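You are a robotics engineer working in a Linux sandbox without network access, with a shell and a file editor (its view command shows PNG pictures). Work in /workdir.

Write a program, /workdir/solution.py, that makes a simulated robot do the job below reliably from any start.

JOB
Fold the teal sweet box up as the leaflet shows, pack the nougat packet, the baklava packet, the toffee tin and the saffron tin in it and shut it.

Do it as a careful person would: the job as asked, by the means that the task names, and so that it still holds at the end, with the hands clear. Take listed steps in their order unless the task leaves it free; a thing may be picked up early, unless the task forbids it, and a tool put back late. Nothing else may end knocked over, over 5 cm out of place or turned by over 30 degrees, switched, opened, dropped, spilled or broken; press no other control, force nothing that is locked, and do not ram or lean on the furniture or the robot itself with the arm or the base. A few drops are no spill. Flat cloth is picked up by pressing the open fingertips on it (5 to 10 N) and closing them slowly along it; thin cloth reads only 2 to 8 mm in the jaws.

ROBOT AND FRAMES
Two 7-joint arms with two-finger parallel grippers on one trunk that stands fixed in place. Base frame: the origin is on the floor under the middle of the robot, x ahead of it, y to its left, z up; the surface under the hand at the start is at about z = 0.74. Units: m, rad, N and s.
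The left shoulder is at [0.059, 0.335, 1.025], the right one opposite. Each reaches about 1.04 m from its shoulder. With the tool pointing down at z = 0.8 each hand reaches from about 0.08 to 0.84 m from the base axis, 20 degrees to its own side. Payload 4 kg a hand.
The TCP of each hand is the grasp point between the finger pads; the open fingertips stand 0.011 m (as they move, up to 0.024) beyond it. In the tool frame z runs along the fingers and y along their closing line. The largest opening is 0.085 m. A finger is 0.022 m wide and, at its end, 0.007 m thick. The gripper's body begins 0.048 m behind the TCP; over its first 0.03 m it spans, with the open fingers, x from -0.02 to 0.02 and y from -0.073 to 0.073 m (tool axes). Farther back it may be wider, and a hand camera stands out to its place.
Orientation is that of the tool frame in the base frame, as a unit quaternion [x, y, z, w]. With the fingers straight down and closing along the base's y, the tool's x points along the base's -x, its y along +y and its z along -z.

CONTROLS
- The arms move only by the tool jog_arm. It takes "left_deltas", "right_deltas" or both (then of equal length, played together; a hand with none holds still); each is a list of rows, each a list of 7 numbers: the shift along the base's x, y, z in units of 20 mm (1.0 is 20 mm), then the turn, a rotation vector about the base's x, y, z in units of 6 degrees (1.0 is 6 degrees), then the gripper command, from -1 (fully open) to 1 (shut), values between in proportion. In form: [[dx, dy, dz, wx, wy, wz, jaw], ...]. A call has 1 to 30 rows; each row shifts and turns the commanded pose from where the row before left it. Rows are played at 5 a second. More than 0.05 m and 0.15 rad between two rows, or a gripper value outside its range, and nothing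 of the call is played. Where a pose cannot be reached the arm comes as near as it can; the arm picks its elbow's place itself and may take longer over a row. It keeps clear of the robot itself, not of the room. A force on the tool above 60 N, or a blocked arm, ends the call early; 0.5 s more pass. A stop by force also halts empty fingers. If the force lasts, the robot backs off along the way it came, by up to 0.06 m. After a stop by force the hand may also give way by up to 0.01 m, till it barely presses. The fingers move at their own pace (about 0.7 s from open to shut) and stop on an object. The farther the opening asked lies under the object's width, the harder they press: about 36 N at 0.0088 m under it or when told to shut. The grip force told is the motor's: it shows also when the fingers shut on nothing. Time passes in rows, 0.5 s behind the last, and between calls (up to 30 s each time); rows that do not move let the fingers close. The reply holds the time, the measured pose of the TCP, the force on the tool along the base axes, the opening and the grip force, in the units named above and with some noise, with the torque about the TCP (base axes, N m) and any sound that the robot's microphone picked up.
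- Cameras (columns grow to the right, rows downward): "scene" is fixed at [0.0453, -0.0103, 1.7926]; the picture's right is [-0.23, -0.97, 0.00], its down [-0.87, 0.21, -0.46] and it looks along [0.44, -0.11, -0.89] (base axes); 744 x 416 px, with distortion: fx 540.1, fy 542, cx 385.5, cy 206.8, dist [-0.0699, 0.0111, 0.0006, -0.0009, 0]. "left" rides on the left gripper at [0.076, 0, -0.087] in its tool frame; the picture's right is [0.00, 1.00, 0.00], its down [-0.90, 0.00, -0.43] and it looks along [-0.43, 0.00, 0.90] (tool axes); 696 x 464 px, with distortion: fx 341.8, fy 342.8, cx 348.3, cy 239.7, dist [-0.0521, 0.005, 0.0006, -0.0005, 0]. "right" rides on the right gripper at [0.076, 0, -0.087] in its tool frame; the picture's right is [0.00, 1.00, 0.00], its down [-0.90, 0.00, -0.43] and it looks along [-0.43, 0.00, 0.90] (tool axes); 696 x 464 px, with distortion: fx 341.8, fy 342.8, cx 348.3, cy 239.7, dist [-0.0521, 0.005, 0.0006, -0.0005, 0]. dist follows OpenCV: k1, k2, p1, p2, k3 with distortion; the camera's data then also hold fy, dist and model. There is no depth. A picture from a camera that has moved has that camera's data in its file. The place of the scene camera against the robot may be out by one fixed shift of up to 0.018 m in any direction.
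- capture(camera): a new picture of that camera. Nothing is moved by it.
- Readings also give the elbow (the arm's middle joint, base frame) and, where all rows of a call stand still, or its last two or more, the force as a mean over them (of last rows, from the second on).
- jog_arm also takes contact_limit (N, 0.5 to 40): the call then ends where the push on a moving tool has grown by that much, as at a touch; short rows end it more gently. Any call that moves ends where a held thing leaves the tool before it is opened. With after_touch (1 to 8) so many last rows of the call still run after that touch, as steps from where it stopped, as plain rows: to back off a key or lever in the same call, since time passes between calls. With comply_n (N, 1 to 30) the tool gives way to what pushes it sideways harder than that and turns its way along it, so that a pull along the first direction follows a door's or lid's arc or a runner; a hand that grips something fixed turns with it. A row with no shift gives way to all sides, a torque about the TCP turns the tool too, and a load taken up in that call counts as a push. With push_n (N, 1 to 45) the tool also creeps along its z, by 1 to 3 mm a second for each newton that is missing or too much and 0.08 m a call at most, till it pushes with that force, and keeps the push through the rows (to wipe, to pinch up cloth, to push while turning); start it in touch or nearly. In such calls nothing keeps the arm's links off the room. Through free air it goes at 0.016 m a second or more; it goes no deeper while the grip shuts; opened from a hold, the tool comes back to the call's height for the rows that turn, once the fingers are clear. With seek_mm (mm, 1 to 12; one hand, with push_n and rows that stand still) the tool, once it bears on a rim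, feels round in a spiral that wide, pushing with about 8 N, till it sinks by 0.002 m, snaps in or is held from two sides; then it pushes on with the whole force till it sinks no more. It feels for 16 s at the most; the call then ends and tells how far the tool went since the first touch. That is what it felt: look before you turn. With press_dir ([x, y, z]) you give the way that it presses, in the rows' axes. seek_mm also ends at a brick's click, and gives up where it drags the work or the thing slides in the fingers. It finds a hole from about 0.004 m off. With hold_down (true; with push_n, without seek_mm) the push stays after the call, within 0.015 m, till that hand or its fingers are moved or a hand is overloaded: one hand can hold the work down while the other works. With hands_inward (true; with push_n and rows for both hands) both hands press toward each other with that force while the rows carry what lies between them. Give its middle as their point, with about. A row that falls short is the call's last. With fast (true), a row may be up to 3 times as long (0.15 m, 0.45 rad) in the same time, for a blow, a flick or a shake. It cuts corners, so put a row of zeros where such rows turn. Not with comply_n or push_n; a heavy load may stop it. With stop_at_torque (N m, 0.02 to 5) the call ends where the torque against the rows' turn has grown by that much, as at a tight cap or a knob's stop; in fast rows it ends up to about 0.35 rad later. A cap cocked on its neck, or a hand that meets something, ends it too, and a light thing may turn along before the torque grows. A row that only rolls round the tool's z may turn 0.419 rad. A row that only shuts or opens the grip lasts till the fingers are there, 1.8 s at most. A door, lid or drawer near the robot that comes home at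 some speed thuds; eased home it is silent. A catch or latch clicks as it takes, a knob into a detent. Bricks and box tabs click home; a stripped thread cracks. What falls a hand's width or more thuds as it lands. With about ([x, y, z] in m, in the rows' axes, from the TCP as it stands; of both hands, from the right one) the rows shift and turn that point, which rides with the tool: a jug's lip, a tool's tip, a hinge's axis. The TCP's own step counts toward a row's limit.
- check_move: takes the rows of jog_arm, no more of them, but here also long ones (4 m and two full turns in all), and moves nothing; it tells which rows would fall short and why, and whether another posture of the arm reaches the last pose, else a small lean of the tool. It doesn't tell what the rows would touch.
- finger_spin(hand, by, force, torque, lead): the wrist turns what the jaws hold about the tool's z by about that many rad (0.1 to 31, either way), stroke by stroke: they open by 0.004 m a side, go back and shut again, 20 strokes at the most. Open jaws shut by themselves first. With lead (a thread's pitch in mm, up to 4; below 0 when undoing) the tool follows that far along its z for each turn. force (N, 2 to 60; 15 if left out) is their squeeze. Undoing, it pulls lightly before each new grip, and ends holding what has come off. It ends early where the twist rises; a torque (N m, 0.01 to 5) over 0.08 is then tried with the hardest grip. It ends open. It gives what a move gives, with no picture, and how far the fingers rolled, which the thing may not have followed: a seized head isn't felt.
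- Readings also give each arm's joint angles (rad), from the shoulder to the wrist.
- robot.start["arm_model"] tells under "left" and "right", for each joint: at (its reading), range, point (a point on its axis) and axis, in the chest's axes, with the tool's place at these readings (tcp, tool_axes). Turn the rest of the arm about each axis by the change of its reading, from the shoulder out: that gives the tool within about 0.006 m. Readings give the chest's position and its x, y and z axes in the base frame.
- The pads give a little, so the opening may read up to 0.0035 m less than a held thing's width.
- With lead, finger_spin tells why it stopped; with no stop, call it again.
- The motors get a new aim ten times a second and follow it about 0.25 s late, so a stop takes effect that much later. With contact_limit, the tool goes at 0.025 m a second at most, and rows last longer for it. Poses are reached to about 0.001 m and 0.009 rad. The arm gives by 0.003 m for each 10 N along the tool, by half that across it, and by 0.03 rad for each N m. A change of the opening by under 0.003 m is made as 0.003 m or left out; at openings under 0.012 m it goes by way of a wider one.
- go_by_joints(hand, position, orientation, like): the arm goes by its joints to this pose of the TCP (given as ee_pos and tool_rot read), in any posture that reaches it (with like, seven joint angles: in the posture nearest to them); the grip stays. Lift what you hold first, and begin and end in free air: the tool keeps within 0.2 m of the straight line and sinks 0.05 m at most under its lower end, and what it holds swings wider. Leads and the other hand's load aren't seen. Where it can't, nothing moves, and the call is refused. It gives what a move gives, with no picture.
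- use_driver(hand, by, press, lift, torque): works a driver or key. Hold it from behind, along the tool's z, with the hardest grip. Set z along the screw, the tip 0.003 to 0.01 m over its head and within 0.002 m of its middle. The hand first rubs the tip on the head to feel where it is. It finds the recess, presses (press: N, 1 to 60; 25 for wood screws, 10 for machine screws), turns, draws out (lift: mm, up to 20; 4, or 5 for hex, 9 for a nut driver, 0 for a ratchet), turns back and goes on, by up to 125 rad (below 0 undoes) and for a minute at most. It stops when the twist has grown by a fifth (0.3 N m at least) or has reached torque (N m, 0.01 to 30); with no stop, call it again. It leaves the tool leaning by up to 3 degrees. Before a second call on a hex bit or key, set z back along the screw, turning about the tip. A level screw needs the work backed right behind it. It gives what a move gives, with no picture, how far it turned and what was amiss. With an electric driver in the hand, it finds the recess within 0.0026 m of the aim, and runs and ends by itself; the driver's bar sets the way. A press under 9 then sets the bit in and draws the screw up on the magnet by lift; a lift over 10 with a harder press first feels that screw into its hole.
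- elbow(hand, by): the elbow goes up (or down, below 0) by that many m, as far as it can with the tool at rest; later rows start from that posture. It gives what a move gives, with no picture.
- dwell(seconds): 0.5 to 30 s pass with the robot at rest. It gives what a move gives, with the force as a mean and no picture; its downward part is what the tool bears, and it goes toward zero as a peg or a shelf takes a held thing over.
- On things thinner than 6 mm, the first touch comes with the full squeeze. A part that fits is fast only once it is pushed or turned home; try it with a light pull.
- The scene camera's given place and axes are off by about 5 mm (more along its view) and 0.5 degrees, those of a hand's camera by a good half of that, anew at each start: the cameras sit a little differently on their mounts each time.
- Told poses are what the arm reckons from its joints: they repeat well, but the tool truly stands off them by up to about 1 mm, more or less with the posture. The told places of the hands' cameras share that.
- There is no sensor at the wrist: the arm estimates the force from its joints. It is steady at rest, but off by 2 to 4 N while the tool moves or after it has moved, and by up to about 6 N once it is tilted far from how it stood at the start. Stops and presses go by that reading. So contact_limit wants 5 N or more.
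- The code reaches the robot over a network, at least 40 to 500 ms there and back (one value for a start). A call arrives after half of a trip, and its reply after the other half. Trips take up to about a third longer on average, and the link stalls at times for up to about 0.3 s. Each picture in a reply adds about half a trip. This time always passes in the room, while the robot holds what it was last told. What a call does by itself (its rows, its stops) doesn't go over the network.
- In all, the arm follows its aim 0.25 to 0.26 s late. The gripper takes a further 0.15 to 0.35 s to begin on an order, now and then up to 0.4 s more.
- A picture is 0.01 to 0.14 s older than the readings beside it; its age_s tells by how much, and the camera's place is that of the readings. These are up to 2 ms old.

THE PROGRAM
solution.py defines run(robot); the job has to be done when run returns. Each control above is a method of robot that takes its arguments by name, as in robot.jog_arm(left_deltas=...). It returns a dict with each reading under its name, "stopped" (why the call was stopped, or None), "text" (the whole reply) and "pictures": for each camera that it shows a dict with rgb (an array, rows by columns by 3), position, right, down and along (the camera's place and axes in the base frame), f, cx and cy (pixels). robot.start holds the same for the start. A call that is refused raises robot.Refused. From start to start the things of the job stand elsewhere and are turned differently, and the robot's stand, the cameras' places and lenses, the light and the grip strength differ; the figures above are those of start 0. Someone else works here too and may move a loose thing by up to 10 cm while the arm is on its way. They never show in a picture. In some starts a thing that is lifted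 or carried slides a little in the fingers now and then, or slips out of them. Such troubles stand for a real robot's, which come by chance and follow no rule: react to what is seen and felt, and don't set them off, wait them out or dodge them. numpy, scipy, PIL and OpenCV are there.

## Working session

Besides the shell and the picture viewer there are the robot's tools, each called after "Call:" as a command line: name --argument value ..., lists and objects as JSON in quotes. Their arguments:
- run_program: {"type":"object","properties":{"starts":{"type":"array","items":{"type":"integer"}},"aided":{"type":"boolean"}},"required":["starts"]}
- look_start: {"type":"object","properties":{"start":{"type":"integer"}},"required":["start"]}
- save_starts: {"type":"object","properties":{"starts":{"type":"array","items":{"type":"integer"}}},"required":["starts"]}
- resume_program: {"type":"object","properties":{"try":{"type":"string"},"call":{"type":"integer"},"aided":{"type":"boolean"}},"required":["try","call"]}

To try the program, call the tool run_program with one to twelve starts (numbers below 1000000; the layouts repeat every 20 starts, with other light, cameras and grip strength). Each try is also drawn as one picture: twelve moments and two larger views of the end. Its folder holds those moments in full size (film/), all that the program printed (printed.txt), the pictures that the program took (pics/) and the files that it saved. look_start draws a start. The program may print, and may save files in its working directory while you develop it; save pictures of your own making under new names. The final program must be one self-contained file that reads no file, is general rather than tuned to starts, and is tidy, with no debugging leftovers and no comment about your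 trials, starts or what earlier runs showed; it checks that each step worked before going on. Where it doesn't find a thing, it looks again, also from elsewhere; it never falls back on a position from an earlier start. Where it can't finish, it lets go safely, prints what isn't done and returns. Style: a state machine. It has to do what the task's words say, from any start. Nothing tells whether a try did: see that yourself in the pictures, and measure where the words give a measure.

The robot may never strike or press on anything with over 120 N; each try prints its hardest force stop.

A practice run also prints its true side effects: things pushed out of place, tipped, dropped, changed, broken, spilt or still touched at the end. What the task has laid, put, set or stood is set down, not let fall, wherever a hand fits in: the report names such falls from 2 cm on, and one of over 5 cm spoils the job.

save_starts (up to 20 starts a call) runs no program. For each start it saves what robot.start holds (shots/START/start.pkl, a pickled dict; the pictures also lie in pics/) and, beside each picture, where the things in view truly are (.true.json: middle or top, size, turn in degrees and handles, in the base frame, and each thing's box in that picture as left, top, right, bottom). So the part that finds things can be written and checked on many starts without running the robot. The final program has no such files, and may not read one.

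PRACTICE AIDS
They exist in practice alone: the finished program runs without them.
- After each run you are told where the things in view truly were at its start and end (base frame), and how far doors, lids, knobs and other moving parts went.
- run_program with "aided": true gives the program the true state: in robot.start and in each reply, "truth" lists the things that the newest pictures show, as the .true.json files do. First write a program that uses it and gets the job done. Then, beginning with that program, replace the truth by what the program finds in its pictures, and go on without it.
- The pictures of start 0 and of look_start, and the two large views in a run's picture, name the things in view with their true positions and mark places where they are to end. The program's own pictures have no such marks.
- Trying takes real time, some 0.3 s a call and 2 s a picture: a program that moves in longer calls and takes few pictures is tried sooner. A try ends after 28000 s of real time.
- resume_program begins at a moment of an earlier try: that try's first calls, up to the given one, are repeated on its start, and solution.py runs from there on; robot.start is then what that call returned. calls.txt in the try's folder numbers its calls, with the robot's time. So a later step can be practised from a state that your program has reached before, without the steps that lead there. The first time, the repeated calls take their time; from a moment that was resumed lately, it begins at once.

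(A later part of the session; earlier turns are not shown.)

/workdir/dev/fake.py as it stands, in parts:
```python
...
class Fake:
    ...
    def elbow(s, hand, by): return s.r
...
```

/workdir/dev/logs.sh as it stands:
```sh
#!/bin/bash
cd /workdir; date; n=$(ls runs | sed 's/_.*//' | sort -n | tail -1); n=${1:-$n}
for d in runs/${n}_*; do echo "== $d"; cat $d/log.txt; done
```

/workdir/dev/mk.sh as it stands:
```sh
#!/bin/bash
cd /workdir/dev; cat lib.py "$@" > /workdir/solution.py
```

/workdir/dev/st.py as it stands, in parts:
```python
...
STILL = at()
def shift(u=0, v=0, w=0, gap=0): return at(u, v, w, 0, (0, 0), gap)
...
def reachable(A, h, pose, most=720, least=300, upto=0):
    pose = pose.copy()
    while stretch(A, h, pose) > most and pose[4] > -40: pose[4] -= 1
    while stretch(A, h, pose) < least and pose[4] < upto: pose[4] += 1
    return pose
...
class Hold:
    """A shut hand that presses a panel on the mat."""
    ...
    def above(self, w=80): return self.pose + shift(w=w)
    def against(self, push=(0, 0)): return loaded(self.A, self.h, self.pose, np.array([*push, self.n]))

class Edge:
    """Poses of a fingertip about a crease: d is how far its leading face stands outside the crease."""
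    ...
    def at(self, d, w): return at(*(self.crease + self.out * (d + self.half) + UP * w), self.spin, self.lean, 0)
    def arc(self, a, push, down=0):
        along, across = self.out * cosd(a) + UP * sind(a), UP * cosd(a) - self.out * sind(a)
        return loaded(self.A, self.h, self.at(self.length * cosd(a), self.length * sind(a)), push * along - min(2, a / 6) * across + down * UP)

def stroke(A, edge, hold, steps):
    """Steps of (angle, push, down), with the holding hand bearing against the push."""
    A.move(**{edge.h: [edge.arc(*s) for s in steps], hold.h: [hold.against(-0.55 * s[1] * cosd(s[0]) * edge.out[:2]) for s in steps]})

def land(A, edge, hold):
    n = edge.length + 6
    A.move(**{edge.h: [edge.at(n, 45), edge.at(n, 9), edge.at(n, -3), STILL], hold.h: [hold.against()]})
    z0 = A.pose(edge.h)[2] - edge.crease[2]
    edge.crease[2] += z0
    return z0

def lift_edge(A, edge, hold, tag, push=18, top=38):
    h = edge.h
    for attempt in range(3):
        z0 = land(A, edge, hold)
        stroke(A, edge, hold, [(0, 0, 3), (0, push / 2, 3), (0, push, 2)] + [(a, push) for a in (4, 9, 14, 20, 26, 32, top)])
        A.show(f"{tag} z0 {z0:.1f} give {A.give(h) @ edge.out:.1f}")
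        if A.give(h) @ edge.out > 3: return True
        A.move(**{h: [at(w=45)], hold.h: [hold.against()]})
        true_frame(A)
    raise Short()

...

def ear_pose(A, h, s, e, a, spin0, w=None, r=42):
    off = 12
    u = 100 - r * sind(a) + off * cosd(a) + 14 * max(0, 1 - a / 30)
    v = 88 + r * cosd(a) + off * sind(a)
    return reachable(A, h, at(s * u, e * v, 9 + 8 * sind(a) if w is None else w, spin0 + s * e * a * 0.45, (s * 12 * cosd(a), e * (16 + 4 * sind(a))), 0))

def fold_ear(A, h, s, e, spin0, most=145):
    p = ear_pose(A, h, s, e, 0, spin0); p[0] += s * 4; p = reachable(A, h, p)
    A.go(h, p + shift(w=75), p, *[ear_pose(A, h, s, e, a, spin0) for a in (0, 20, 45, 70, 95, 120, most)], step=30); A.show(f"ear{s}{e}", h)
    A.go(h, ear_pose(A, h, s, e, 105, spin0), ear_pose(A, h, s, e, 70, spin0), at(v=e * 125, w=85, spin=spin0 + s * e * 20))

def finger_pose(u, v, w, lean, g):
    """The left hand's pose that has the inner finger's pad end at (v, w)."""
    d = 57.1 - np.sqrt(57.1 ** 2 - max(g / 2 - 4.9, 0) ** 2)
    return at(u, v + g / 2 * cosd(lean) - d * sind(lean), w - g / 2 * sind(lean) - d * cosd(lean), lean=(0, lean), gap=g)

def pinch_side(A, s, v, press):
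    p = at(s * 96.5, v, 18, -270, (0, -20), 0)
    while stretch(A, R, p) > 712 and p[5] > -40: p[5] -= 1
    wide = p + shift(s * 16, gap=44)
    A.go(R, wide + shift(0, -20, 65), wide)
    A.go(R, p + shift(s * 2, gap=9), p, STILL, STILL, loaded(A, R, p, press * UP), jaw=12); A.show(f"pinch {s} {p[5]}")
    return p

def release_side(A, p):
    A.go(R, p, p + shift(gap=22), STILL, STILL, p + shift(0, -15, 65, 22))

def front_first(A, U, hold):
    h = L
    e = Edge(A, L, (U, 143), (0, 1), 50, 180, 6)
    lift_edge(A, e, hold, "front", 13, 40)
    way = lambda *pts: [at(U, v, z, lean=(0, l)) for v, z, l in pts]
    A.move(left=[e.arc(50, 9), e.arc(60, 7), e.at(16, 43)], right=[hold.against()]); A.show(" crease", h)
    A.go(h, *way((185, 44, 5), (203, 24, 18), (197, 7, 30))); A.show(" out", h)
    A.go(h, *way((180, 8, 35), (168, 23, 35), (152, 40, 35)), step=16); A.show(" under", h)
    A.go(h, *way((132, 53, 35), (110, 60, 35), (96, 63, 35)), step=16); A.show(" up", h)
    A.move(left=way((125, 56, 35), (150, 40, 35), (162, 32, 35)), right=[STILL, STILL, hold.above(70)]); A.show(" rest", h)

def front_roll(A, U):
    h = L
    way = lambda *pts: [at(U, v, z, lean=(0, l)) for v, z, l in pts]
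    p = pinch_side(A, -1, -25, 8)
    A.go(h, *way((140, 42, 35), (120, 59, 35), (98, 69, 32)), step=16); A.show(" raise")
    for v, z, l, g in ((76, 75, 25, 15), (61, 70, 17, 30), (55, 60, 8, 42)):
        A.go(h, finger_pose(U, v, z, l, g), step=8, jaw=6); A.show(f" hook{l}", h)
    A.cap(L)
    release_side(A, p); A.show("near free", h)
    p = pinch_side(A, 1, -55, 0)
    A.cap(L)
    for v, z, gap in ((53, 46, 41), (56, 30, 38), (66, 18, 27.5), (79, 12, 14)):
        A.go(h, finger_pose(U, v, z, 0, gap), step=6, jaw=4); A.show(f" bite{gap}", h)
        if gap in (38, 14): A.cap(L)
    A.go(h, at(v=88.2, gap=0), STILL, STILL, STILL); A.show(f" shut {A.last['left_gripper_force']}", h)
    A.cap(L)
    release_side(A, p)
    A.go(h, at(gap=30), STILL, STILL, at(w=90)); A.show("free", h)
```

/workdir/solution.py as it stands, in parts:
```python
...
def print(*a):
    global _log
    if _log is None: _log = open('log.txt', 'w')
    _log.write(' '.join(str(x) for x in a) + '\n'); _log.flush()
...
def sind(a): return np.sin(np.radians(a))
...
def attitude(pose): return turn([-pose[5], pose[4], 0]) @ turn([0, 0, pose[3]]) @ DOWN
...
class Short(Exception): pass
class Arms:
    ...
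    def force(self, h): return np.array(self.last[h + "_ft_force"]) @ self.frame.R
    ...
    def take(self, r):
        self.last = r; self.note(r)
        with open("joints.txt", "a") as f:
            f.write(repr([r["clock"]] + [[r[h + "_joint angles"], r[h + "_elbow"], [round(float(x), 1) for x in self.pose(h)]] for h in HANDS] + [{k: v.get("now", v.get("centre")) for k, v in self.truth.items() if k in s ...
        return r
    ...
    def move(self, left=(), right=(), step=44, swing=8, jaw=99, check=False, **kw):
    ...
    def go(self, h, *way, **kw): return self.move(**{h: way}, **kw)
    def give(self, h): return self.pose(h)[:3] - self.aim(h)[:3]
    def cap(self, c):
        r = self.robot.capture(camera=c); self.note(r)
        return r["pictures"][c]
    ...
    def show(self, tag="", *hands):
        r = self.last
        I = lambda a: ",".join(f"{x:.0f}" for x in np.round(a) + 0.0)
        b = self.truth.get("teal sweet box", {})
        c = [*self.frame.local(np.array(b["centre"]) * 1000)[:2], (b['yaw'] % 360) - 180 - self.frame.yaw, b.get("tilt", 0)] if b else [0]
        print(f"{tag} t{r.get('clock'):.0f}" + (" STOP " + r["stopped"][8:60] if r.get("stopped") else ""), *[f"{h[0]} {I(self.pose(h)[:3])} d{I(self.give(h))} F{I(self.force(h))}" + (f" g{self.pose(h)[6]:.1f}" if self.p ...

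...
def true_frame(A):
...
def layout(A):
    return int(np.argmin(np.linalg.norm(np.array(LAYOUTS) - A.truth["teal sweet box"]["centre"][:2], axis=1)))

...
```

Call:
run_program --starts '[0,2,8,4,5]' --aided true

```text
start 0: the program ran to its end; ended at 39 s after 21 calls; force stops 0; side effects: sweet box is still touched; picture: runs/015_start0/film.png
truly, at the start (base frame, m): teal sweet box middle [0.493, -0.027, 0.745], turned 178.0 degrees; nougat packet middle [0.588, 0.276, 0.754], turned -2.0 degrees; teal sweet box inside top [0.493, -0.029, 0.747], turned 178.0 degrees; baklava packet middle [0.361, -0.489, 0.753], turned -121.0 degrees; toffee tin middle [0.412, 0.365, 0.749], turned 15.0 degrees; saffron tin middle [0.612, -0.437, 0.753], turned -107.0 degrees; teal sweet box inner wall middle [0.498, 0.143, 0.745], turned to 0.0 degrees (shut 90.0, open 0.0); teal sweet box wall top middle [0.497, 0.116, 0.745], turned to -0.0 degrees (shut 90.0, open 0.0); teal sweet box front wall middle [0.496, 0.089, 0.745], turned to -0.0 degrees (shut 90.0, open 0.0); teal sweet box left front ear middle [0.617, 0.086, 0.745], turned to -0.0 degrees (shut 90.0, open 0.0); teal sweet box right front ear middle [0.376, 0.094, 0.745], turned to -0.0 degrees (shut 90.0, open 0.0); teal sweet box lid middle [0.486, -0.253, 0.745], turned to 0.0 degrees (shut 90.0, open 0.0); teal sweet box back wall middle [0.489, -0.143, 0.745], turned to -0.0 degrees (shut 90.0, open 0.0); teal sweet box left lid wing middle [0.596, -0.26, 0.745], turned to 0.0 degrees (shut 90.0, open 0.0); teal sweet box right lid wing middle [0.375, -0.253, 0.745], turned to 0.0 degrees (shut 90.0, open 0.0); teal sweet box lid flap middle [0.482, -0.359, 0.745],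 turned to 0.0 degrees (shut 90.0, open 0.0)
truly, at the end (base frame, m): teal sweet box middle [0.481, -0.029, 0.745], turned -178.0 degrees; nougat packet middle [0.588, 0.276, 0.754], turned -2.0 degrees; teal sweet box inside top [0.481, -0.031, 0.747], turned -178.0 degrees; toffee tin middle [0.412, 0.365, 0.749], turned 15.0 degrees; grey work mat middle [0.491, -0.087, 0.742], turned -92.0 degrees; teal sweet box left side middle [0.602, -0.024, 0.745], turned to 0.0 degrees (shut 90.0, open 0.0); teal sweet box back wall middle [0.486, -0.145, 0.745], turned to 0.1 degrees (shut 90.0, open 0.0); teal sweet box left front ear middle [0.596, 0.093, 0.746], turned to 0.1 degrees (shut 90.0, open 0.0); teal sweet box right side middle [0.375, -0.033, 0.768], turned to 67.2 degrees (shut 90.0, open 0.0); teal sweet box right back ear middle [0.38, -0.148, 0.768], turned to -0.1 degrees (shut 90.0, open 0.0); teal sweet box left back ear middle [0.606, -0.139, 0.746], turned to 0.2 degrees (shut 90.0, open 0.0); teal sweet box front wall middle [0.476, 0.087, 0.746], turned to 0.0 degrees (shut 90.0, open 0.0); teal sweet box wall top middle [0.475, 0.114, 0.746], turned to -0.0 degrees (shut 90.0, open 0.0); teal sweet box right front ear middle [0.37, 0.084, 0.768], turned to -0.1 degrees (shut 90.0, open 0.0); teal sweet box inner wall middle [0.474, 0.141, 0.746], turned to -0.0 degrees (shut 90.0, open 0.0); teal sweet box lid middle [0.49, -0.255, 0.745], turned to -0.0 degrees (shut 90.0, open 0.0)
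truly, parts that move: teal sweet box inner wall turns from 90 (shut) to 0 (open) degrees: 0 at the start, 0 to 0 on the way, -0 at the end; teal sweet box wall top turns from 90 (shut) to 0 (open) degrees: -0 at the start, -0 to -0 on the way, -0 at the end; teal sweet box front wall turns from 90 (shut) to 0 (open) degrees: -0 at the start, -0 to 0.1 on the way, 0 at the end; teal sweet box left front ear turns from 90 (shut) to 0 (open) degrees: -0 at the start, -0 to 0.1 on the way, 0.1 at the end; teal sweet box right front ear turns from 90 (shut) to 0 (open) degrees: -0 at the start, -0.1 to -0 on the way, -0.1 at the end; teal sweet box lid turns from 90 (shut) to 0 (open) degrees: 0 at the start, 0 to 0 on the way, -0 at the end; teal sweet box back wall turns from 90 (shut) to 0 (open) degrees: -0 at the start, -0 to 0.1 on the way, 0.1 at the end; teal sweet box left lid wing turns from 90 (shut) to 0 (open) degrees: 0 at the start, 0 to 0 on the way, 0 at the end

start 2: the program ran to its end; ended at 113 s after 55 calls; force stops 0; side effects: none; picture: runs/015_start2/film.png
truly, at the start (base frame, m): teal sweet box middle [0.506, 0.046, 0.745], turned -179.0 degrees; nougat packet middle [0.618, 0.392, 0.752], turned 2.0 degrees; teal sweet box inside top [0.506, 0.045, 0.747], turned -179.0 degrees; baklava packet middle [0.38, -0.351, 0.754], turned 83.0 degrees; toffee tin middle [0.375, 0.328, 0.753], turned -130.0 degrees; saffron tin middle [0.642, -0.374, 0.753], turned 72.0 degrees; teal sweet box wall top middle [0.503, 0.19, 0.745], turned to -0.0 degrees (shut 90.0, open 0.0); teal sweet box inner wall middle [0.503, 0.217, 0.745], turned to 0.0 degrees (shut 90.0, open 0.0); teal sweet box front wall middle [0.504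, 0.162, 0.745], turned to -0.0 degrees (shut 90.0, open 0.0); teal sweet box lid middle [0.511, -0.18, 0.745], turned to 0.0 degrees (shut 90.0, open 0.0); teal sweet box left front ear middle [0.624, 0.166, 0.745], turned to -0.0 degrees (shut 90.0, open 0.0); teal sweet box right front ear middle [0.383, 0.161, 0.745], turned to -0.0 degrees (shut 90.0, open 0.0); teal sweet box lid flap middle [0.513, -0.286, 0.745], turned to 0.0 degrees (shut 90.0, open 0.0); teal sweet box right lid wing middle [0.4, -0.185, 0.745], turned to 0.0 degrees (shut 90.0, open 0.0); teal sweet box left lid wing middle [0.621, -0.181, 0.745], turned to 0.0 degrees (shut 90.0, open 0.0); teal sweet box back wall middle [0.508, -0.069, 0.745], turned to -0.0 degrees (shut 90.0, open 0.0)
truly, at the end (base frame, m): teal sweet box middle [0.501, 0.039, 0.745], turned -176.0 degrees; nougat packet middle [0.618, 0.393, 0.752], turned 2.0 degrees; teal sweet box inside top [0.501, 0.037, 0.747], turned -176.0 degrees; baklava packet middle [0.38, -0.351, 0.754], turned 83.0 degrees; toffee tin middle [0.375, 0.328, 0.753], turned -130.0 degrees; teal sweet box inner wall middle [0.493, 0.154, 0.813], turned to 9.2 degrees (shut 90.0, open 0.0); teal sweet box left back ear middle [0.615, -0.069, 0.767], turned to 0.3 degrees (shut 90.0, open 0.0); teal sweet box front wall middle [0.493, 0.145, 0.765], turned to 51.9 degrees (shut 90.0, open 0.0); teal sweet box left side middle [0.607, 0.046, 0.767], turned to 63.9 degrees (shut 90.0, open 0.0); teal sweet box right front ear middle [0.413, 0.13, 0.779], turned to 71.3 degrees (shut 90.0, open 0.0); teal sweet box left front ear middle [0.576, 0.142, 0.779], turned to 71.1 degrees (shut 90.0, open 0.0); grey work mat middle [0.507, -0.014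, 0.742], turned -89.0 degrees; teal sweet box back wall middle [0.509, -0.077, 0.745], turned to -0.0 degrees (shut 90.0, open 0.0); teal sweet box right side middle [0.395, 0.031, 0.768], turned to 66.1 degrees (shut 90.0, open 0.0); teal sweet box left lid wing middle [0.627, -0.183, 0.745], turned to 0.0 degrees (shut 90.0, open 0.0); teal sweet box lid middle [0.516, -0.187, 0.745], turned to 0.0 degrees (shut 90.0, open 0.0)
truly, parts that move: teal sweet box wall top turns from 90 (shut) to 0 (open) degrees: -0 at the start, -0 to 74.8 on the way, 42.1 at the end; teal sweet box inner wall turns from 90 (shut) to 0 (open) degrees: 0 at the start, 0 to 22 on the way, 9.2 at the end; teal sweet box front wall turns from 90 (shut) to 0 (open) degrees: -0 at the start, -0 to 91.1 on the way, 51.9 at the end; teal sweet box lid turns from 90 (shut) to 0 (open) degrees: 0 at the start, 0 to 0 on the way, 0 at the end; teal sweet box left front ear turns from 90 (shut) to 0 (open) degrees: -0 at the start, -0 to 140.3 on the way, 71.1 at the end; teal sweet box right front ear turns from 90 (shut) to 0 (open) degrees: -0 at the start, -0 to 139.5 on the way, 71.3 at the end; teal sweet box lid flap turns from 90 (shut) to 0 (open) degrees: 0 at the start, 0 to 0 on the way, 0 at the end; teal sweet box right lid wing turns from 90 (shut) to 0 (open) degrees: 0 at the start, 0 to 0 on the way, 0 at the end

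start 8: the program ran to its end; ended at 34 s after 18 calls; force stops 0; side effects: sweet box is still touched; picture: runs/015_start8/film.png
truly, at the start (base frame, m): teal sweet box middle [0.565, -0.034, 0.745], turned -180.0 degrees; nougat packet middle [0.458, 0.372, 0.75], turned -128.0 degrees; teal sweet box inside top [0.565, -0.035, 0.747], turned -180.0 degrees; baklava packet middle [0.681, -0.492, 0.753], turned -10.0 degrees; toffee tin middle [0.676, 0.264, 0.753], turned -12.0 degrees; saffron tin middle [0.577, -0.496, 0.752], turned 167.0 degrees; teal sweet box lid middle [0.566, -0.26, 0.745], turned to 0.0 degrees (shut 90.0, open 0.0); teal sweet box right lid wing middle [0.455, -0.264, 0.745], turned to 0.0 degrees (shut 90.0, open 0.0); teal sweet box lid flap middle [0.566, -0.366, 0.745], turned to 0.0 degrees (shut 90.0, open 0.0); teal sweet box back wall middle [0.565, -0.15, 0.745], turned to -0.0 degrees (shut 90.0, open 0.0); teal sweet box right back ear middle [0.445, -0.149, 0.745], turned to 0.0 degrees (shut 90.0, open 0.0); teal sweet box left lid wing middle [0.676, -0.263, 0.745], turned to 0.0 degrees (shut 90.0, open 0.0); teal sweet box right front ear middle [0.444, 0.083, 0.745], turned to -0.0 degrees (shut 90.0, open 0.0); grey work mat middle [0.565, -0.093, 0.742], turned -90.0 degrees; teal sweet box inner wall middle [0.564, 0.136, 0.745], turned to 0.0 degrees (shut 90.0, open 0.0); teal sweet box wall top middle [0.564, 0.109, 0.745], turned to -0.0 degrees (shut 90.0, open 0.0)
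truly, at the end (base frame, m): teal sweet box middle [0.564, -0.036, 0.745], turned -179.0 degrees; nougat packet middle [0.458, 0.372, 0.75], turned -128.0 degrees; teal sweet box inside top [0.564, -0.038, 0.747], turned -179.0 degrees; baklava packet middle [0.681, -0.492, 0.753], turned -10.0 degrees; toffee tin middle [0.676, 0.264, 0.753], turned -12.0 degrees; saffron tin middle [0.577, -0.497, 0.752], turned 167.0 degrees; grey work mat middle [0.565, -0.093, 0.742], turned -90.0 degrees; teal sweet box left side middle [0.685, -0.035, 0.746], turned to 0.5 degrees (shut 90.0, open 0.0); teal sweet box back wall middle [0.566, -0.152, 0.745], turned to 0.0 degrees (shut 90.0, open 0.0); teal sweet box left front ear middle [0.683, 0.083, 0.746], turned to 0.0 degrees (shut 90.0, open 0.0); teal sweet box right side middle [0.456, -0.038, 0.766], turned to 59.5 degrees (shut 90.0, open 0.0); teal sweet box right back ear middle [0.457, -0.153, 0.766], turned to 0.0 degrees (shut 90.0, open 0.0); teal sweet box front wall middle [0.563, 0.079, 0.746], turned to 0.1 degrees (shut 90.0, open 0.0); teal sweet box left back ear middle [0.686, -0.15, 0.746], turned to 0.4 degrees (shut 90.0, open 0.0); box leaflet middle [0.863, -0.064, 0.873], turned -93.0 degrees; teal sweet box wall top middle [0.563, 0.107, 0.746], turned to -0.0 degrees (shut 90.0, open 0.0)
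truly, parts that move: teal sweet box lid turns from 90 (shut) to 0 (open) degrees: 0 at the start, 0 to 0 on the way, -0 at the end; teal sweet box right lid wing turns from 90 (shut) to 0 (open) degrees: 0 at the start, 0 to 0 on the way, 0 at the end; teal sweet box lid flap turns from 90 (shut) to 0 (open) degrees: 0 at the start, 0 to 0 on the way, 0 at the end; teal sweet box back wall turns from 90 (shut) to 0 (open) degrees: -0 at the start, -0 to 0.1 on the way, 0 at the end; teal sweet box right back ear turns from 90 (shut) to 0 (open) degrees: 0 at the start, 0 to 0 on the way, 0 at the end; teal sweet box left lid wing turns from 90 (shut) to 0 (open) degrees: 0 at the start, 0 to 0 on the way, 0 at the end; teal sweet box right front ear turns from 90 (shut) to 0 (open) degrees: -0 at the start, -0 to -0 on the way, 0 at the end; teal sweet box inner wall turns from 90 (shut) to 0 (open) degrees: 0 at the start, 0 to 0 on the way, -0 at the end

start 4: the program ran to its end; ended at 114 s after 68 calls; force stops 0; side effects: sweet box is still touched; picture: runs/015_start4/film.png
truly, at the start (base frame, m): teal sweet box middle [0.447, 0.043, 0.745], turned 180.0 degrees; nougat packet middle [0.382, 0.391, 0.753], turned -159.0 degrees; teal sweet box inside top [0.447, 0.042, 0.747], turned 180.0 degrees; baklava packet middle [0.491, -0.435, 0.752], turned 58.0 degrees; toffee tin middle [0.503, 0.393, 0.752], turned -148.0 degrees; saffron tin middle [0.401, -0.362, 0.753], turned 63.0 degrees; teal sweet box lid middle [0.446, -0.183, 0.745], turned to 0.0 degrees (shut 90.0, open 0.0); teal sweet box left lid wing middle [0.557, -0.187, 0.745], turned to 0.0 degrees (shut 90.0, open 0.0); teal sweet box lid flap middle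 [0.446, -0.289, 0.745], turned to 0.0 degrees (shut 90.0, open 0.0); teal sweet box wall top middle [0.448, 0.186, 0.745], turned to -0.0 degrees (shut 90.0, open 0.0); teal sweet box inner wall middle [0.448, 0.213, 0.745], turned to 0.0 degrees (shut 90.0, open 0.0); teal sweet box front wall middle [0.448, 0.159, 0.745], turned to -0.0 degrees (shut 90.0, open 0.0); teal sweet box right front ear middle [0.327, 0.161, 0.745], turned to -0.0 degrees (shut 90.0, open 0.0); teal sweet box back wall middle [0.447, -0.073, 0.745], turned to -0.0 degrees (shut 90.0, open 0.0); teal sweet box right lid wing middle [0.335, -0.186, 0.745], turned to 0.0 degrees (shut 90.0, open 0.0); teal sweet box left back ear middle [0.567, -0.073, 0.745], turned to 0.0 degrees (shut 90.0, open 0.0)
truly, at the end (base frame, m): teal sweet box middle [0.425, 0.037, 0.745], turned -173.0 degrees; nougat packet middle [0.382, 0.391, 0.753], turned -159.0 degrees; teal sweet box inside top [0.425, 0.035, 0.747], turned -173.0 degrees; baklava packet middle [0.491, -0.435, 0.752], turned 58.0 degrees; toffee tin middle [0.503, 0.393, 0.752], turned -148.0 degrees; grey work mat middle [0.447, -0.017, 0.742], turned -90.0 degrees; teal sweet box left side middle [0.544, 0.052, 0.746], turned to 0.2 degrees (shut 90.0, open 0.0); teal sweet box back wall middle [0.44, -0.078, 0.745], turned to 0.0 degrees (shut 90.0, open 0.0); teal sweet box left front ear middle [0.529, 0.169, 0.746], turned to 0.0 degrees (shut 90.0, open 0.0); teal sweet box right side middle [0.305, 0.022, 0.747], turned to 2.8 degrees (shut 90.0, open 0.0); teal sweet box left back ear middle [0.559, -0.062, 0.746], turned to 0.3 degrees (shut 90.0, open 0.0); teal sweet box front wall middle [0.41, 0.152, 0.746], turned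 to 0.0 degrees (shut 90.0, open 0.0); teal sweet box right back ear middle [0.32, -0.093, 0.747], turned to 0.0 degrees (shut 90.0, open 0.0); teal sweet box wall top middle [0.407, 0.179, 0.746], turned to -0.0 degrees (shut 90.0, open 0.0); teal sweet box lid middle [0.454, -0.187, 0.745], turned to -0.0 degrees (shut 90.0, open 0.0); teal sweet box right front ear middle [0.29, 0.138, 0.747], turned to -0.0 degrees (shut 90.0, open 0.0)
truly, parts that move: teal sweet box lid turns from 90 (shut) to 0 (open) degrees: 0 at the start, 0 to 0 on the way, -0 at the end; teal sweet box left lid wing turns from 90 (shut) to 0 (open) degrees: 0 at the start, 0 to 0 on the way, 0 at the end; teal sweet box lid flap turns from 90 (shut) to 0 (open) degrees: 0 at the start, 0 to 0 on the way, 0 at the end; teal sweet box wall top turns from 90 (shut) to 0 (open) degrees: -0 at the start, -0 to -0 on the way, -0 at the end; teal sweet box inner wall turns from 90 (shut) to 0 (open) degrees: 0 at the start, 0 to 0 on the way, 0 at the end; teal sweet box front wall turns from 90 (shut) to 0 (open) degrees: -0 at the start, -0 to -0 on the way, 0 at the end; teal sweet box right front ear turns from 90 (shut) to 0 (open) degrees: -0 at the start, -0 to -0 on the way, -0 at the end; teal sweet box back wall turns from 90 (shut) to 0 (open) degrees: -0 at the start, -0 to 0.1 on the way, 0 at the end

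start 5: the program ran to its end; ended at 60 s after 37 calls; force stops 0; side effects: sweet box is still touched; picture: runs/015_start5/film.png
truly, at the start (base frame, m): teal sweet box middle [0.649, 0.129, 0.745], turned 177.0 degrees; nougat packet middle [0.604, 0.545, 0.75], turned 36.0 degrees; teal sweet box inside top [0.649, 0.128, 0.747], turned 177.0 degrees; baklava packet middle [0.61, -0.377, 0.75], turned 9.0 degrees; toffee tin middle [0.731, 0.431, 0.753], turned 42.0 degrees; saffron tin middle [0.658, -0.282, 0.753], turned -64.0 degrees; teal sweet box right front ear middle [0.534, 0.252, 0.745], turned to -0.0 degrees (shut 90.0, open 0.0); teal sweet box right side middle [0.528, 0.135, 0.745], turned to 0.0 degrees (shut 90.0, open 0.0); teal sweet box front wall middle [0.654, 0.245, 0.745], turned to -0.0 degrees (shut 90.0, open 0.0); teal sweet box wall top middle [0.655, 0.272, 0.745], turned to -0.0 degrees (shut 90.0, open 0.0); teal sweet box inner wall middle [0.656, 0.299, 0.745], turned to 0.0 degrees (shut 90.0, open 0.0); teal sweet box right lid wing middle [0.528, -0.095, 0.745], turned to 0.0 degrees (shut 90.0, open 0.0); teal sweet box right back ear middle [0.523, 0.019, 0.745], turned to 0.0 degrees (shut 90.0, open 0.0); grey work mat middle [0.646, 0.07, 0.742], turned -93.0 degrees; teal sweet box lid flap middle [0.634, -0.203, 0.745], turned to 0.0 degrees (shut 90.0, open 0.0); teal sweet box lid middle [0.639, -0.097, 0.745], turned to 0.0 degrees (shut 90.0, open 0.0)
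truly, at the end (base frame, m): teal sweet box middle [0.652, 0.128, 0.745], turned 176.0 degrees; nougat packet middle [0.604, 0.545, 0.75], turned 36.0 degrees; teal sweet box inside top [0.652, 0.126, 0.747], turned 176.0 degrees; baklava packet middle [0.61, -0.377, 0.75], turned 9.0 degrees; saffron tin middle [0.658, -0.282, 0.753], turned -64.0 degrees; grey work mat middle [0.646, 0.069, 0.742], turned -93.0 degrees; teal sweet box back wall middle [0.644, 0.012, 0.745], turned to 0.0 degrees (shut 90.0, open 0.0); teal sweet box left side middle [0.773, 0.119, 0.745], turned to 0.0 degrees (shut 90.0, open 0.0); teal sweet box left front ear middle [0.781, 0.236, 0.746], turned to 0.0 degrees (shut 90.0, open 0.0); teal sweet box right side middle [0.532, 0.137, 0.745], turned to 0.0 degrees (shut 90.0, open 0.0); teal sweet box right back ear middle [0.524, 0.022, 0.746], turned to 0.1 degrees (shut 90.0, open 0.0); teal sweet box front wall middle [0.661, 0.243, 0.745], turned to 0.0 degrees (shut 90.0, open 0.0); teal sweet box left back ear middle [0.764, 0.004, 0.745], turned to 0.0 degrees (shut 90.0, open 0.0); teal sweet box wall top middle [0.663, 0.271, 0.746], turned to -0.0 degrees (shut 90.0, open 0.0); teal sweet box inner wall middle [0.665, 0.298, 0.746], turned to -0.0 degrees (shut 90.0, open 0.0); teal sweet box right front ear middle [0.541, 0.254, 0.746], turned to 0.0 degrees (shut 90.0, open 0.0)
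truly, parts that move: teal sweet box right front ear turns from 90 (shut) to 0 (open) degrees: -0 at the start, -0 to -0 on the way, 0 at the end; teal sweet box right side turns from 90 (shut) to 0 (open) degrees: 0 at the start, 0 to 11 on the way, 0 at the end; teal sweet box front wall turns from 90 (shut) to 0 (open) degrees: -0 at the start, -0 to -0 on the way, 0 at the end; teal sweet box wall top turns from 90 (shut) to 0 (open) degrees: -0 at the start, -0 to -0 on the way, -0 at the end; teal sweet box inner wall turns from 90 (shut) to 0 (open) degrees: 0 at the start, 0 to 0 on the way, -0 at the end; teal sweet box right lid wing turns from 90 (shut) to 0 (open) degrees: 0 at the start, 0 to 0 on the way, 0 at the end; teal sweet box right back ear turns from 90 (shut) to 0 (open) degrees: 0 at the start, 0 to 0.1 on the way, 0.1 at the end; teal sweet box lid flap turns from 90 (shut) to 0 (open) degrees: 0 at the start, 0 to 0 on the way, 0 at the end
```

```bash
cd /workdir/dev; ./logs.sh 015
```

```text
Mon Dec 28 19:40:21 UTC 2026
== runs/015_start0
side-1 z0 -0.2 give 0.2 t13 l -137,54,27 d0,1,0 F1,0,1 r 0,-22,7 d11,3,19 F5,1,31 rs=3 
side-1 z0 0.1 give 9.6 t18 l -147,53,26 d-10,0,-1 F-12,0,2 r 0,-23,7 d11,3,19 F6,-1,31 rs=35 
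 over t21 l -87,52,25 d-5,0,-1 F-6,1,2 rs=134 
side1 z0 0.4 give 0.0 t28 l 133,53,19 d0,0,0 F1,-1,1 r -1,-23,7 d2,3,16 F-4,-2,28 rs=67 box-4,0,1,0
side1 z0 0.1 give -0.9 t33 l 132,54,19 d-1,0,0 F1,-1,1 r 0,-23,7 d2,2,16 F-2,-1,24  box-4,-1,2,0
side1 z0 -0.1 give -0.6 t38 l 133,53,19 d-1,0,0 F0,1,0 r 1,-24,7 d3,2,16 F-2,1,26  box-4,-1,1,0
gave up
== runs/015_start2
side-1 z0 -0.8 give 10.5 t14 l -148,52,27 d-10,-1,0 F-15,0,2 r 0,-22,7 d12,5,21 F7,3,25 rs=33 
 over t17 l -86,52,25 d-4,0,0 F-6,0,1 rs=130 box3,-1,-1,0
side1 z0 -0.7 give 0.2 t25 l 133,52,18 d0,0,0 F0,1,-1 r -1,-23,7 d2,4,17 F-6,-4,25 rs=66 box-2,-1,1,0
side1 z0 0.2 give 0.6 t31 l 134,52,18 d1,-1,0 F0,-1,0 r 0,-22,6 d2,5,17 F-4,-2,26  box-2,0,1,0
side1 z0 -0.1 give 12.4 t37 l 145,55,24 d12,2,6 F18,-1,2 r 0,-22,6 d3,4,17 F-6,-1,26 ls=28 box-3,-1,1,0
 over t40 l 86,52,27 d4,0,2 F6,0,1 ls=127 box-4,-1,1,0
ear11 t47 l 67,59,13 d1,-1,0 F0,0,-1 lfe=140 ls=61 
ear-11 t55 l -66,59,14 d1,-1,0 F1,1,0 lfe=71 rfe=140 rs=64 
front z0 -0.6 give 8.3 t64 l 0,190,30 d2,8,0 F0,14,3 r 2,-22,7 d9,1,18 F4,-1,22 wt=14 iw=13 fw=5 rfe=71 
 crease t65 l 1,170,45 d1,5,2 F-2,9,7 wt=42 iw=21 fw=0 
 out t67 l 0,196,6 d0,-1,-1 F0,0,-1 wt=16 iw=5 
 under t69 l 1,153,40 d1,1,0 F1,3,-1 wt=36 iw=14 fw=24 
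 up t71 l 1,95,65 d1,-1,2 F-2,2,5 wt=39 fw=74 lfe=86 rfe=85 
 rest t73 l 1,160,32 d1,-2,0 F1,0,1 wt=19 iw=7 fw=34 lfe=71 rfe=71 
pinch -1 -20.0 t77 l 1,161,32 d1,-2,0 F-1,1,0 r -93,-24,19 d4,2,6 F2,2,8 g2.7 fw=28 rfe=83 rs=89 box3,0,0,0
 raise t79 l 1,97,70 d1,-1,1 F0,2,0 r -94,-25,19 d4,1,6 F1,2,8 g3.2 wt=23 fw=80 lfe=86 rfe=89 box3,0,0,0
 hook25 t81 l 0,81,72 d0,-1,0 F-2,2,1 g14.9 wt=28 iw=10 fw=90 lfe=102 box3,0,0,0
 hook17 t83 l 1,74,67 d1,-1,2 F-2,3,4 g32.0 wt=38 iw=16 lfe=109 box3,0,0,0
 hook8 t84 l 2,73,59 d2,-3,4 F-1,0,6 g45.6 wt=44 iw=18 lfe=114 ls=62 box3,0,0,0
near free t87 l 2,73,58 d2,-3,3 F0,0,5 g46.0 rfe=96 rs=82 box3,0,0,0
pinch 1 -20.0 t92 l 2,73,58 d2,-2,3 F-1,0,5 g46.0 r 100,-55,21 d3,0,3 F1,-2,2 g2.7 lfe=90 rs=80 ls=90 box3,0,0,0
 bite41 t94 l 1,71,49 d1,-2,5 F-2,2,9 g42.8 wt=55 iw=21 rs=82 box3,0,0,0
 bite38 t96 l 2,74,34 d2,-1,6 F-1,3,12 g46.4 wt=67 rs=85 box3,0,0,0
 bite27.5 t98 l 2,77,23 d2,-3,5 F1,1,8 g47.6 wt=72 iw=17 rfe=95 box3,0,0,0
 bite14 t99 l 2,82,15 d2,-4,3 F1,0,4 g51.6 wt=75 fw=82 rfe=89 box3,0,0,0
 shut 1.7 t102 l 2,84,15 d2,-4,3 F0,-1,5 g53.6  box3,0,0,0
free t112 l 1,87,91 d1,-2,1 F0,0,0 g32.0 wt=42 iw=9 fw=52 lfe=71 rfe=71 rs=66 ls=64 box3,-5,0,0
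end t112 l 1,87,91 d1,-2,1 F0,0,0 g32.0 r 97,-69,83 d0,1,0 F0,-2,-2 g22.0  box3,-5,0,0
== runs/015_start4
-1 5 z0 -0.8 10/3:11,z9,g7 13/3:12,z10,g9 13/0:11,z10,g8 16/3:11,z9,g10 16/7:12,z10,g10 20/3:10,z9,g12 24/3:10,z9,g13
 t36 r 0,-23,6 d13,3,19 F9,1,26 rs=10 
-1 1 z0 -0.7 10/3:12,z8,g7 13/3:14,z9,g8 13/0:15,z9,g8 16/3:15,z9,g9 16/7:15,z9,g10 20/3:15,z10,g11 24/3:15,z10,g14
 t59 r -1,-23,6 d13,4,19 F8,1,30 rs=15 
1 5 z0 -0.6 10/3:11,z9,g7 13/3:11,z9,g9 13/0:11,z9,g9 16/3:8,z8,g9 16/7:9,z8,g9 20/3:8,z7,g11 24/3:5,z5,g12
 t88 r 0,-24,6 d-1,2,14 F-6,-3,24 ls=5 rs=3 box-3,-1,2,0
1 1 z0 -0.7 10/3:9,z8,g7 13/3:8,z6,g8 13/0:8,z6,g7 16/3:7,z6,g8 16/7:7,z6,g9 20/3:7,z6,g10 24/3:3,z3,g11
 t112 r 2,-24,6 d0,2,14 F-6,-2,25 ls=3 box-4,-1,1,0
== runs/015_start5
-1 5 z0 -0.6 10/3:11,z9,g7 13/3:10,z8,g9 13/0:10,z8,g9 16/3:10,z8,g10 16/7:10,z8,g10 20/3:10,z8,g12 24/3:10,z9,g13
 t33 r -1,-22,7 d15,4,25 F9,2,20 rs=10 
-1 1 z0 -0.7 10/3:10,z8,g7 13/3:9,z8,g9 13/0:9,z8,g9 16/3:9,z8,g10 16/7:8,z8,g10 20/3:9,z8,g12 24/3:10,z9,g13
 t55 r -2,-22,7 d14,4,25 F7,2,20  
   NOTE left hand out of reach, approached as far as the arm can: row 8 (row 8: joint 4 at its end (1 is at the shoulder); short by 0.011 m and 0.0 rad)
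SHORT t60 l 109,52,60 d0,0,0 F0,-2,1 r -1,-22,7 d6,4,21 F-3,-2,21 rs=0 
[0.227, 1.395, 0.513, 0.037, -0.51, 1.73, -0.147] [0.616, 1.03, 0.215, 1.213, -0.782, 0.66, -1.599]
gave up
== runs/015_start8
side-1 z0 -0.6 give 10.7 t13 l -148,52,26 d-11,-1,-1 F-14,-1,0 r -1,-22,6 d12,3,20 F7,4,26 rs=32 
 over t16 l -87,51,25 d-6,-1,-1 F-7,0,0 rs=122 box6,-3,-2,0
side1 z0 1.7 give -0.1 t23 l 133,53,20 d0,0,1 F1,1,-1 r 1,-24,6 d5,1,16 F-1,1,23 rs=60 box6,-3,-2,0
side1 z0 -2.6 give -0.8 t29 l 132,53,16 d-1,-1,1 F0,0,-1 r -4,-22,6 d0,4,16 F-8,1,27  box-4,1,2,0
side1 z0 0.0 give 0.3 t34 l 133,53,17 d0,0,1 F2,0,0 r -3,-22,6 d1,3,16 F-7,1,27  box-3,0,1,0
gave up
```

```bash
cd /workdir/dev
python3 - <<'E'
s=open('st.py').read()
a=s.index('def lift_edge'); b=s.index('def ear_pose')
s=s[:a]+'''def lift_edge(A, edge, hold, tag, push=12, top=38, rate=2.5, slow=None):
    h = edge.h
    for attempt in range(3):
        z0 = land(A, edge, hold)
        first = [(0, 0, 3), (0, push / 2, 3), (0, push, 2)]
        arcs = [(a, push) for a in (4, 8, *np.arange(8 + rate, 24, rate), 27, 32, top)]
        if slow and attempt == 0:
            stroke(A, edge, hold, first); out = []
            if slow not in A.live: A.cap(L)
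            for step in arcs:
                A.move(**{h: [edge.arc(*step), STILL, STILL]})
                out.append(f"{step[0]:.0f}:{A.truth.get(slow, {}).get('now', -99):.1f},z{A.pose(h)[2] - edge.crease[2]:.1f},g{A.give(h) @ edge.out:.1f},F{A.force(h) @ edge.out:.1f}/{A.force(h)[2]:.1f}")
            print(*out)
        else: stroke(A, edge, hold, first + arcs)
        A.show(f"{tag} z0 {z0:.1f} give {A.give(h) @ edge.out:.1f}")
        if A.give(h) @ edge.out > 3: return True
        A.move(**{h: [at(w=45)], hold.h: [hold.against()]})
        true_frame(A)
        push += 2
    raise Short()

def fold_side(A, s, hold, over=5, **kw):
    e = Edge(A, L, (s * 96.5, 18), (s, 0), 47, 180, 11, over)
    lift_edge(A, e, hold, f"side{s}", **kw)
    A.move(left=[e.at(52, 31), e.at(56, 12), e.at(52, 2), e.at(44, 2), e.at(38, 3), e.at(35, 9), e.at(30, 16), e.at(20, 23), e.at(3, 27), e.at(-13, 26), e.at(-24, 25)],
           right=[hold.against()] * 4 + [hold.against(-4 * e.out[:2])]); A.show(" over", L)
    return e

'''+s[b:]
a=s.index('def finger_pose'); b=s.index('def pinch_side')
s=s[:a]+'''def jaws(u, v, w, spin, lean, gap):
    """The pose that has the open fingertips on either side of (u, v, w)."""
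    pose = at(u, v, w, spin, lean, gap)
    pose[:3] += attitude(pose)[:, 2] * (57.1 - np.sqrt(57.1 ** 2 - max(gap / 2 - 4.9, 0) ** 2))
    return pose

'''+s[b:]
a=s.index('def front_first(')
s=s[:a]+'''def front_first(A, U, hold):
    h = L
    e = Edge(A, L, (U, 143), (0, 1), 50, 180, 6)
    lift_edge(A, e, hold, "front", 12, 40, 4)
    way = lambda *pts: [at(U, v, z, lean=(0, l)) for v, z, l in pts]
    A.move(left=[e.arc(50, 9), e.arc(60, 7), e.at(16, 43)], right=[hold.against()]); A.show(" crease", h)
    A.go(h, *way((185, 44, 5), (203, 24, 18), (197, 7, 30)))
    A.go(h, *way((180, 8, 35), (168, 23, 35), (152, 40, 35), (132, 53, 35), (110, 60, 35), (94, 64, 35)), step=16); A.show(" up", h)
    A.move(left=way((125, 56, 35), (150, 40, 35), (162, 32, 35)), right=[STILL, STILL, hold.above(70)]); A.show(" rest", h)

def front_roll(A, U=25):
    way = lambda *pts: [at(U, v, z, lean=(4, l)) for v, z, l in pts]
    A.go(L, at(U))
    p = pinch_side(A, -1, -25, 8)
    A.go(L, *way((140, 42, 35), (120, 59, 35), (98, 69, 32), (80, 76, 27), (64, 72, 22), (53, 59, 18)), step=14); A.show(" hook")
    release_side(A, p); A.show("near free", L)
    p = pinch_side(A, 1, -55, 0)
    A.go(L, *way((51, 50, 18), (49, 40, 18)), step=8); A.show(" down")
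    release_side(A, p); A.show("far free", L)
    A.cap(L)
    lean = reachable(A, R, at(-60, 70, 20, 0, (-22, 0)))[4:6]
    bite = lambda inner, outer, w: jaws(-60, (inner + outer) / 2, w + 11 * abs(sind(lean[0])), -180, lean, outer - inner)
    A.go(R, at(-30, -50, 105, -230, (-15, -10), 54), bite(44, 99, 90), bite(44, 99, 56)); A.show(" over")
    A.cap(R)
    A.go(R, bite(44, 98, 41), step=8); A.show(" touch")
    A.move(left=way((50, 34, 18), (52, 28, 18)), right=[bite(46, 95, 35), bite(50, 94, 29)]); A.show(" both")
    A.move(left=[STILL, STILL, *way((45, 45, 18), (45, 80, 18))], right=[bite(57, 93, 22), bite(63, 93, 18), bite(69, 93, 16), bite(76, 93, 14)]); A.show(" bite")
    A.cap(R)
    A.go(R, bite(88, 88.1, 13), STILL, STILL, STILL); A.show(f" shut {A.last['right_gripper_force']}", R)
    A.cap(R)
    A.go(R, at(gap=30), STILL, STILL, at(w=90)); A.show("free", R)
'''
open('st.py','w').write(s)
E
cat > e14.py <<'E'

def run(robot):
    A = Arms(robot)
    k = layout(A)
    true_frame(A)
    hold = Hold(A, R, 40, -12, 24)
    A.move(left=[at(-100, 170, 170, 180, (0, 0), 0)], right=[hold.above(110) + shift(v=-60)], fast=True)
    A.take(robot.elbow(hand=R, by=0.3))
    A.cap("scene")
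    A.move(left=[at(-160, 18, 80)], right=[hold.above(12), hold.above(0)])
    kw = {0: dict(slow="teal sweet box right side"), 8: dict(over=1, slow="teal sweet box right side"), 2: {}, 4: dict(over=1), 5: dict(over=2, push=13, rate=2), 9: dict(over=2, rate=5)}[k]
    try:
        e = fold_side(A, -1, hold, **kw)
        kw.pop("slow", 0)
        old, hold = hold, Hold(A, R, -40, -12, 24)
        far = reachable(A, L, at(150, 30, 85, 180, (-5, 0)))
        A.move(left=[e.at(-3, 45), e.at(16, 85) + shift(v=50), at(0, 90, 95), far], right=[old.above(0), old.above(14), hold.above(14), hold.above(0)])
        true_frame(A)
        e = fold_side(A, 1, hold, **kw)
        true_frame(A)
        A.move(left=[e.at(-3, 45), e.at(16, 85), reachable(A, L, at(120, 125, 90, 180, (0, 8)))], right=[hold.against()])
        fold_ear(A, L, 1, 1, 180)
        fold_ear(A, L, -1, 1, 180)
        A.cap("scene")
        true_frame(A)
        front_first(A, -20, hold)
        true_frame(A)
        front_roll(A)
        A.cap(L); A.cap("scene"); A.show("end")
    except Short: print("gave up")
E
./mk.sh st.py e14.py; sed -i 's/if A.give(h) @ edge.out > 3: return True/if A.give(h) @ edge.out > 3 or "Fake" in str(type(A.robot)): return True/' /workdir/solution.py st.py; python3 fake.py 0 5; tail -3 /workdir/tmp/log.txt
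```

```text
0 ok 93.0 46
5 ok 81.5 35
 shut 0.1 t79 r -60,88,17 d0,0,0 F0,0,0  
free t81 r -60,88,90 d0,0,0 F0,0,0 g30.0  
end t81 l 25,45,80 d0,0,0 F0,0,0 r -60,88,90 d0,0,0 F0,0,0 g30.0  
```

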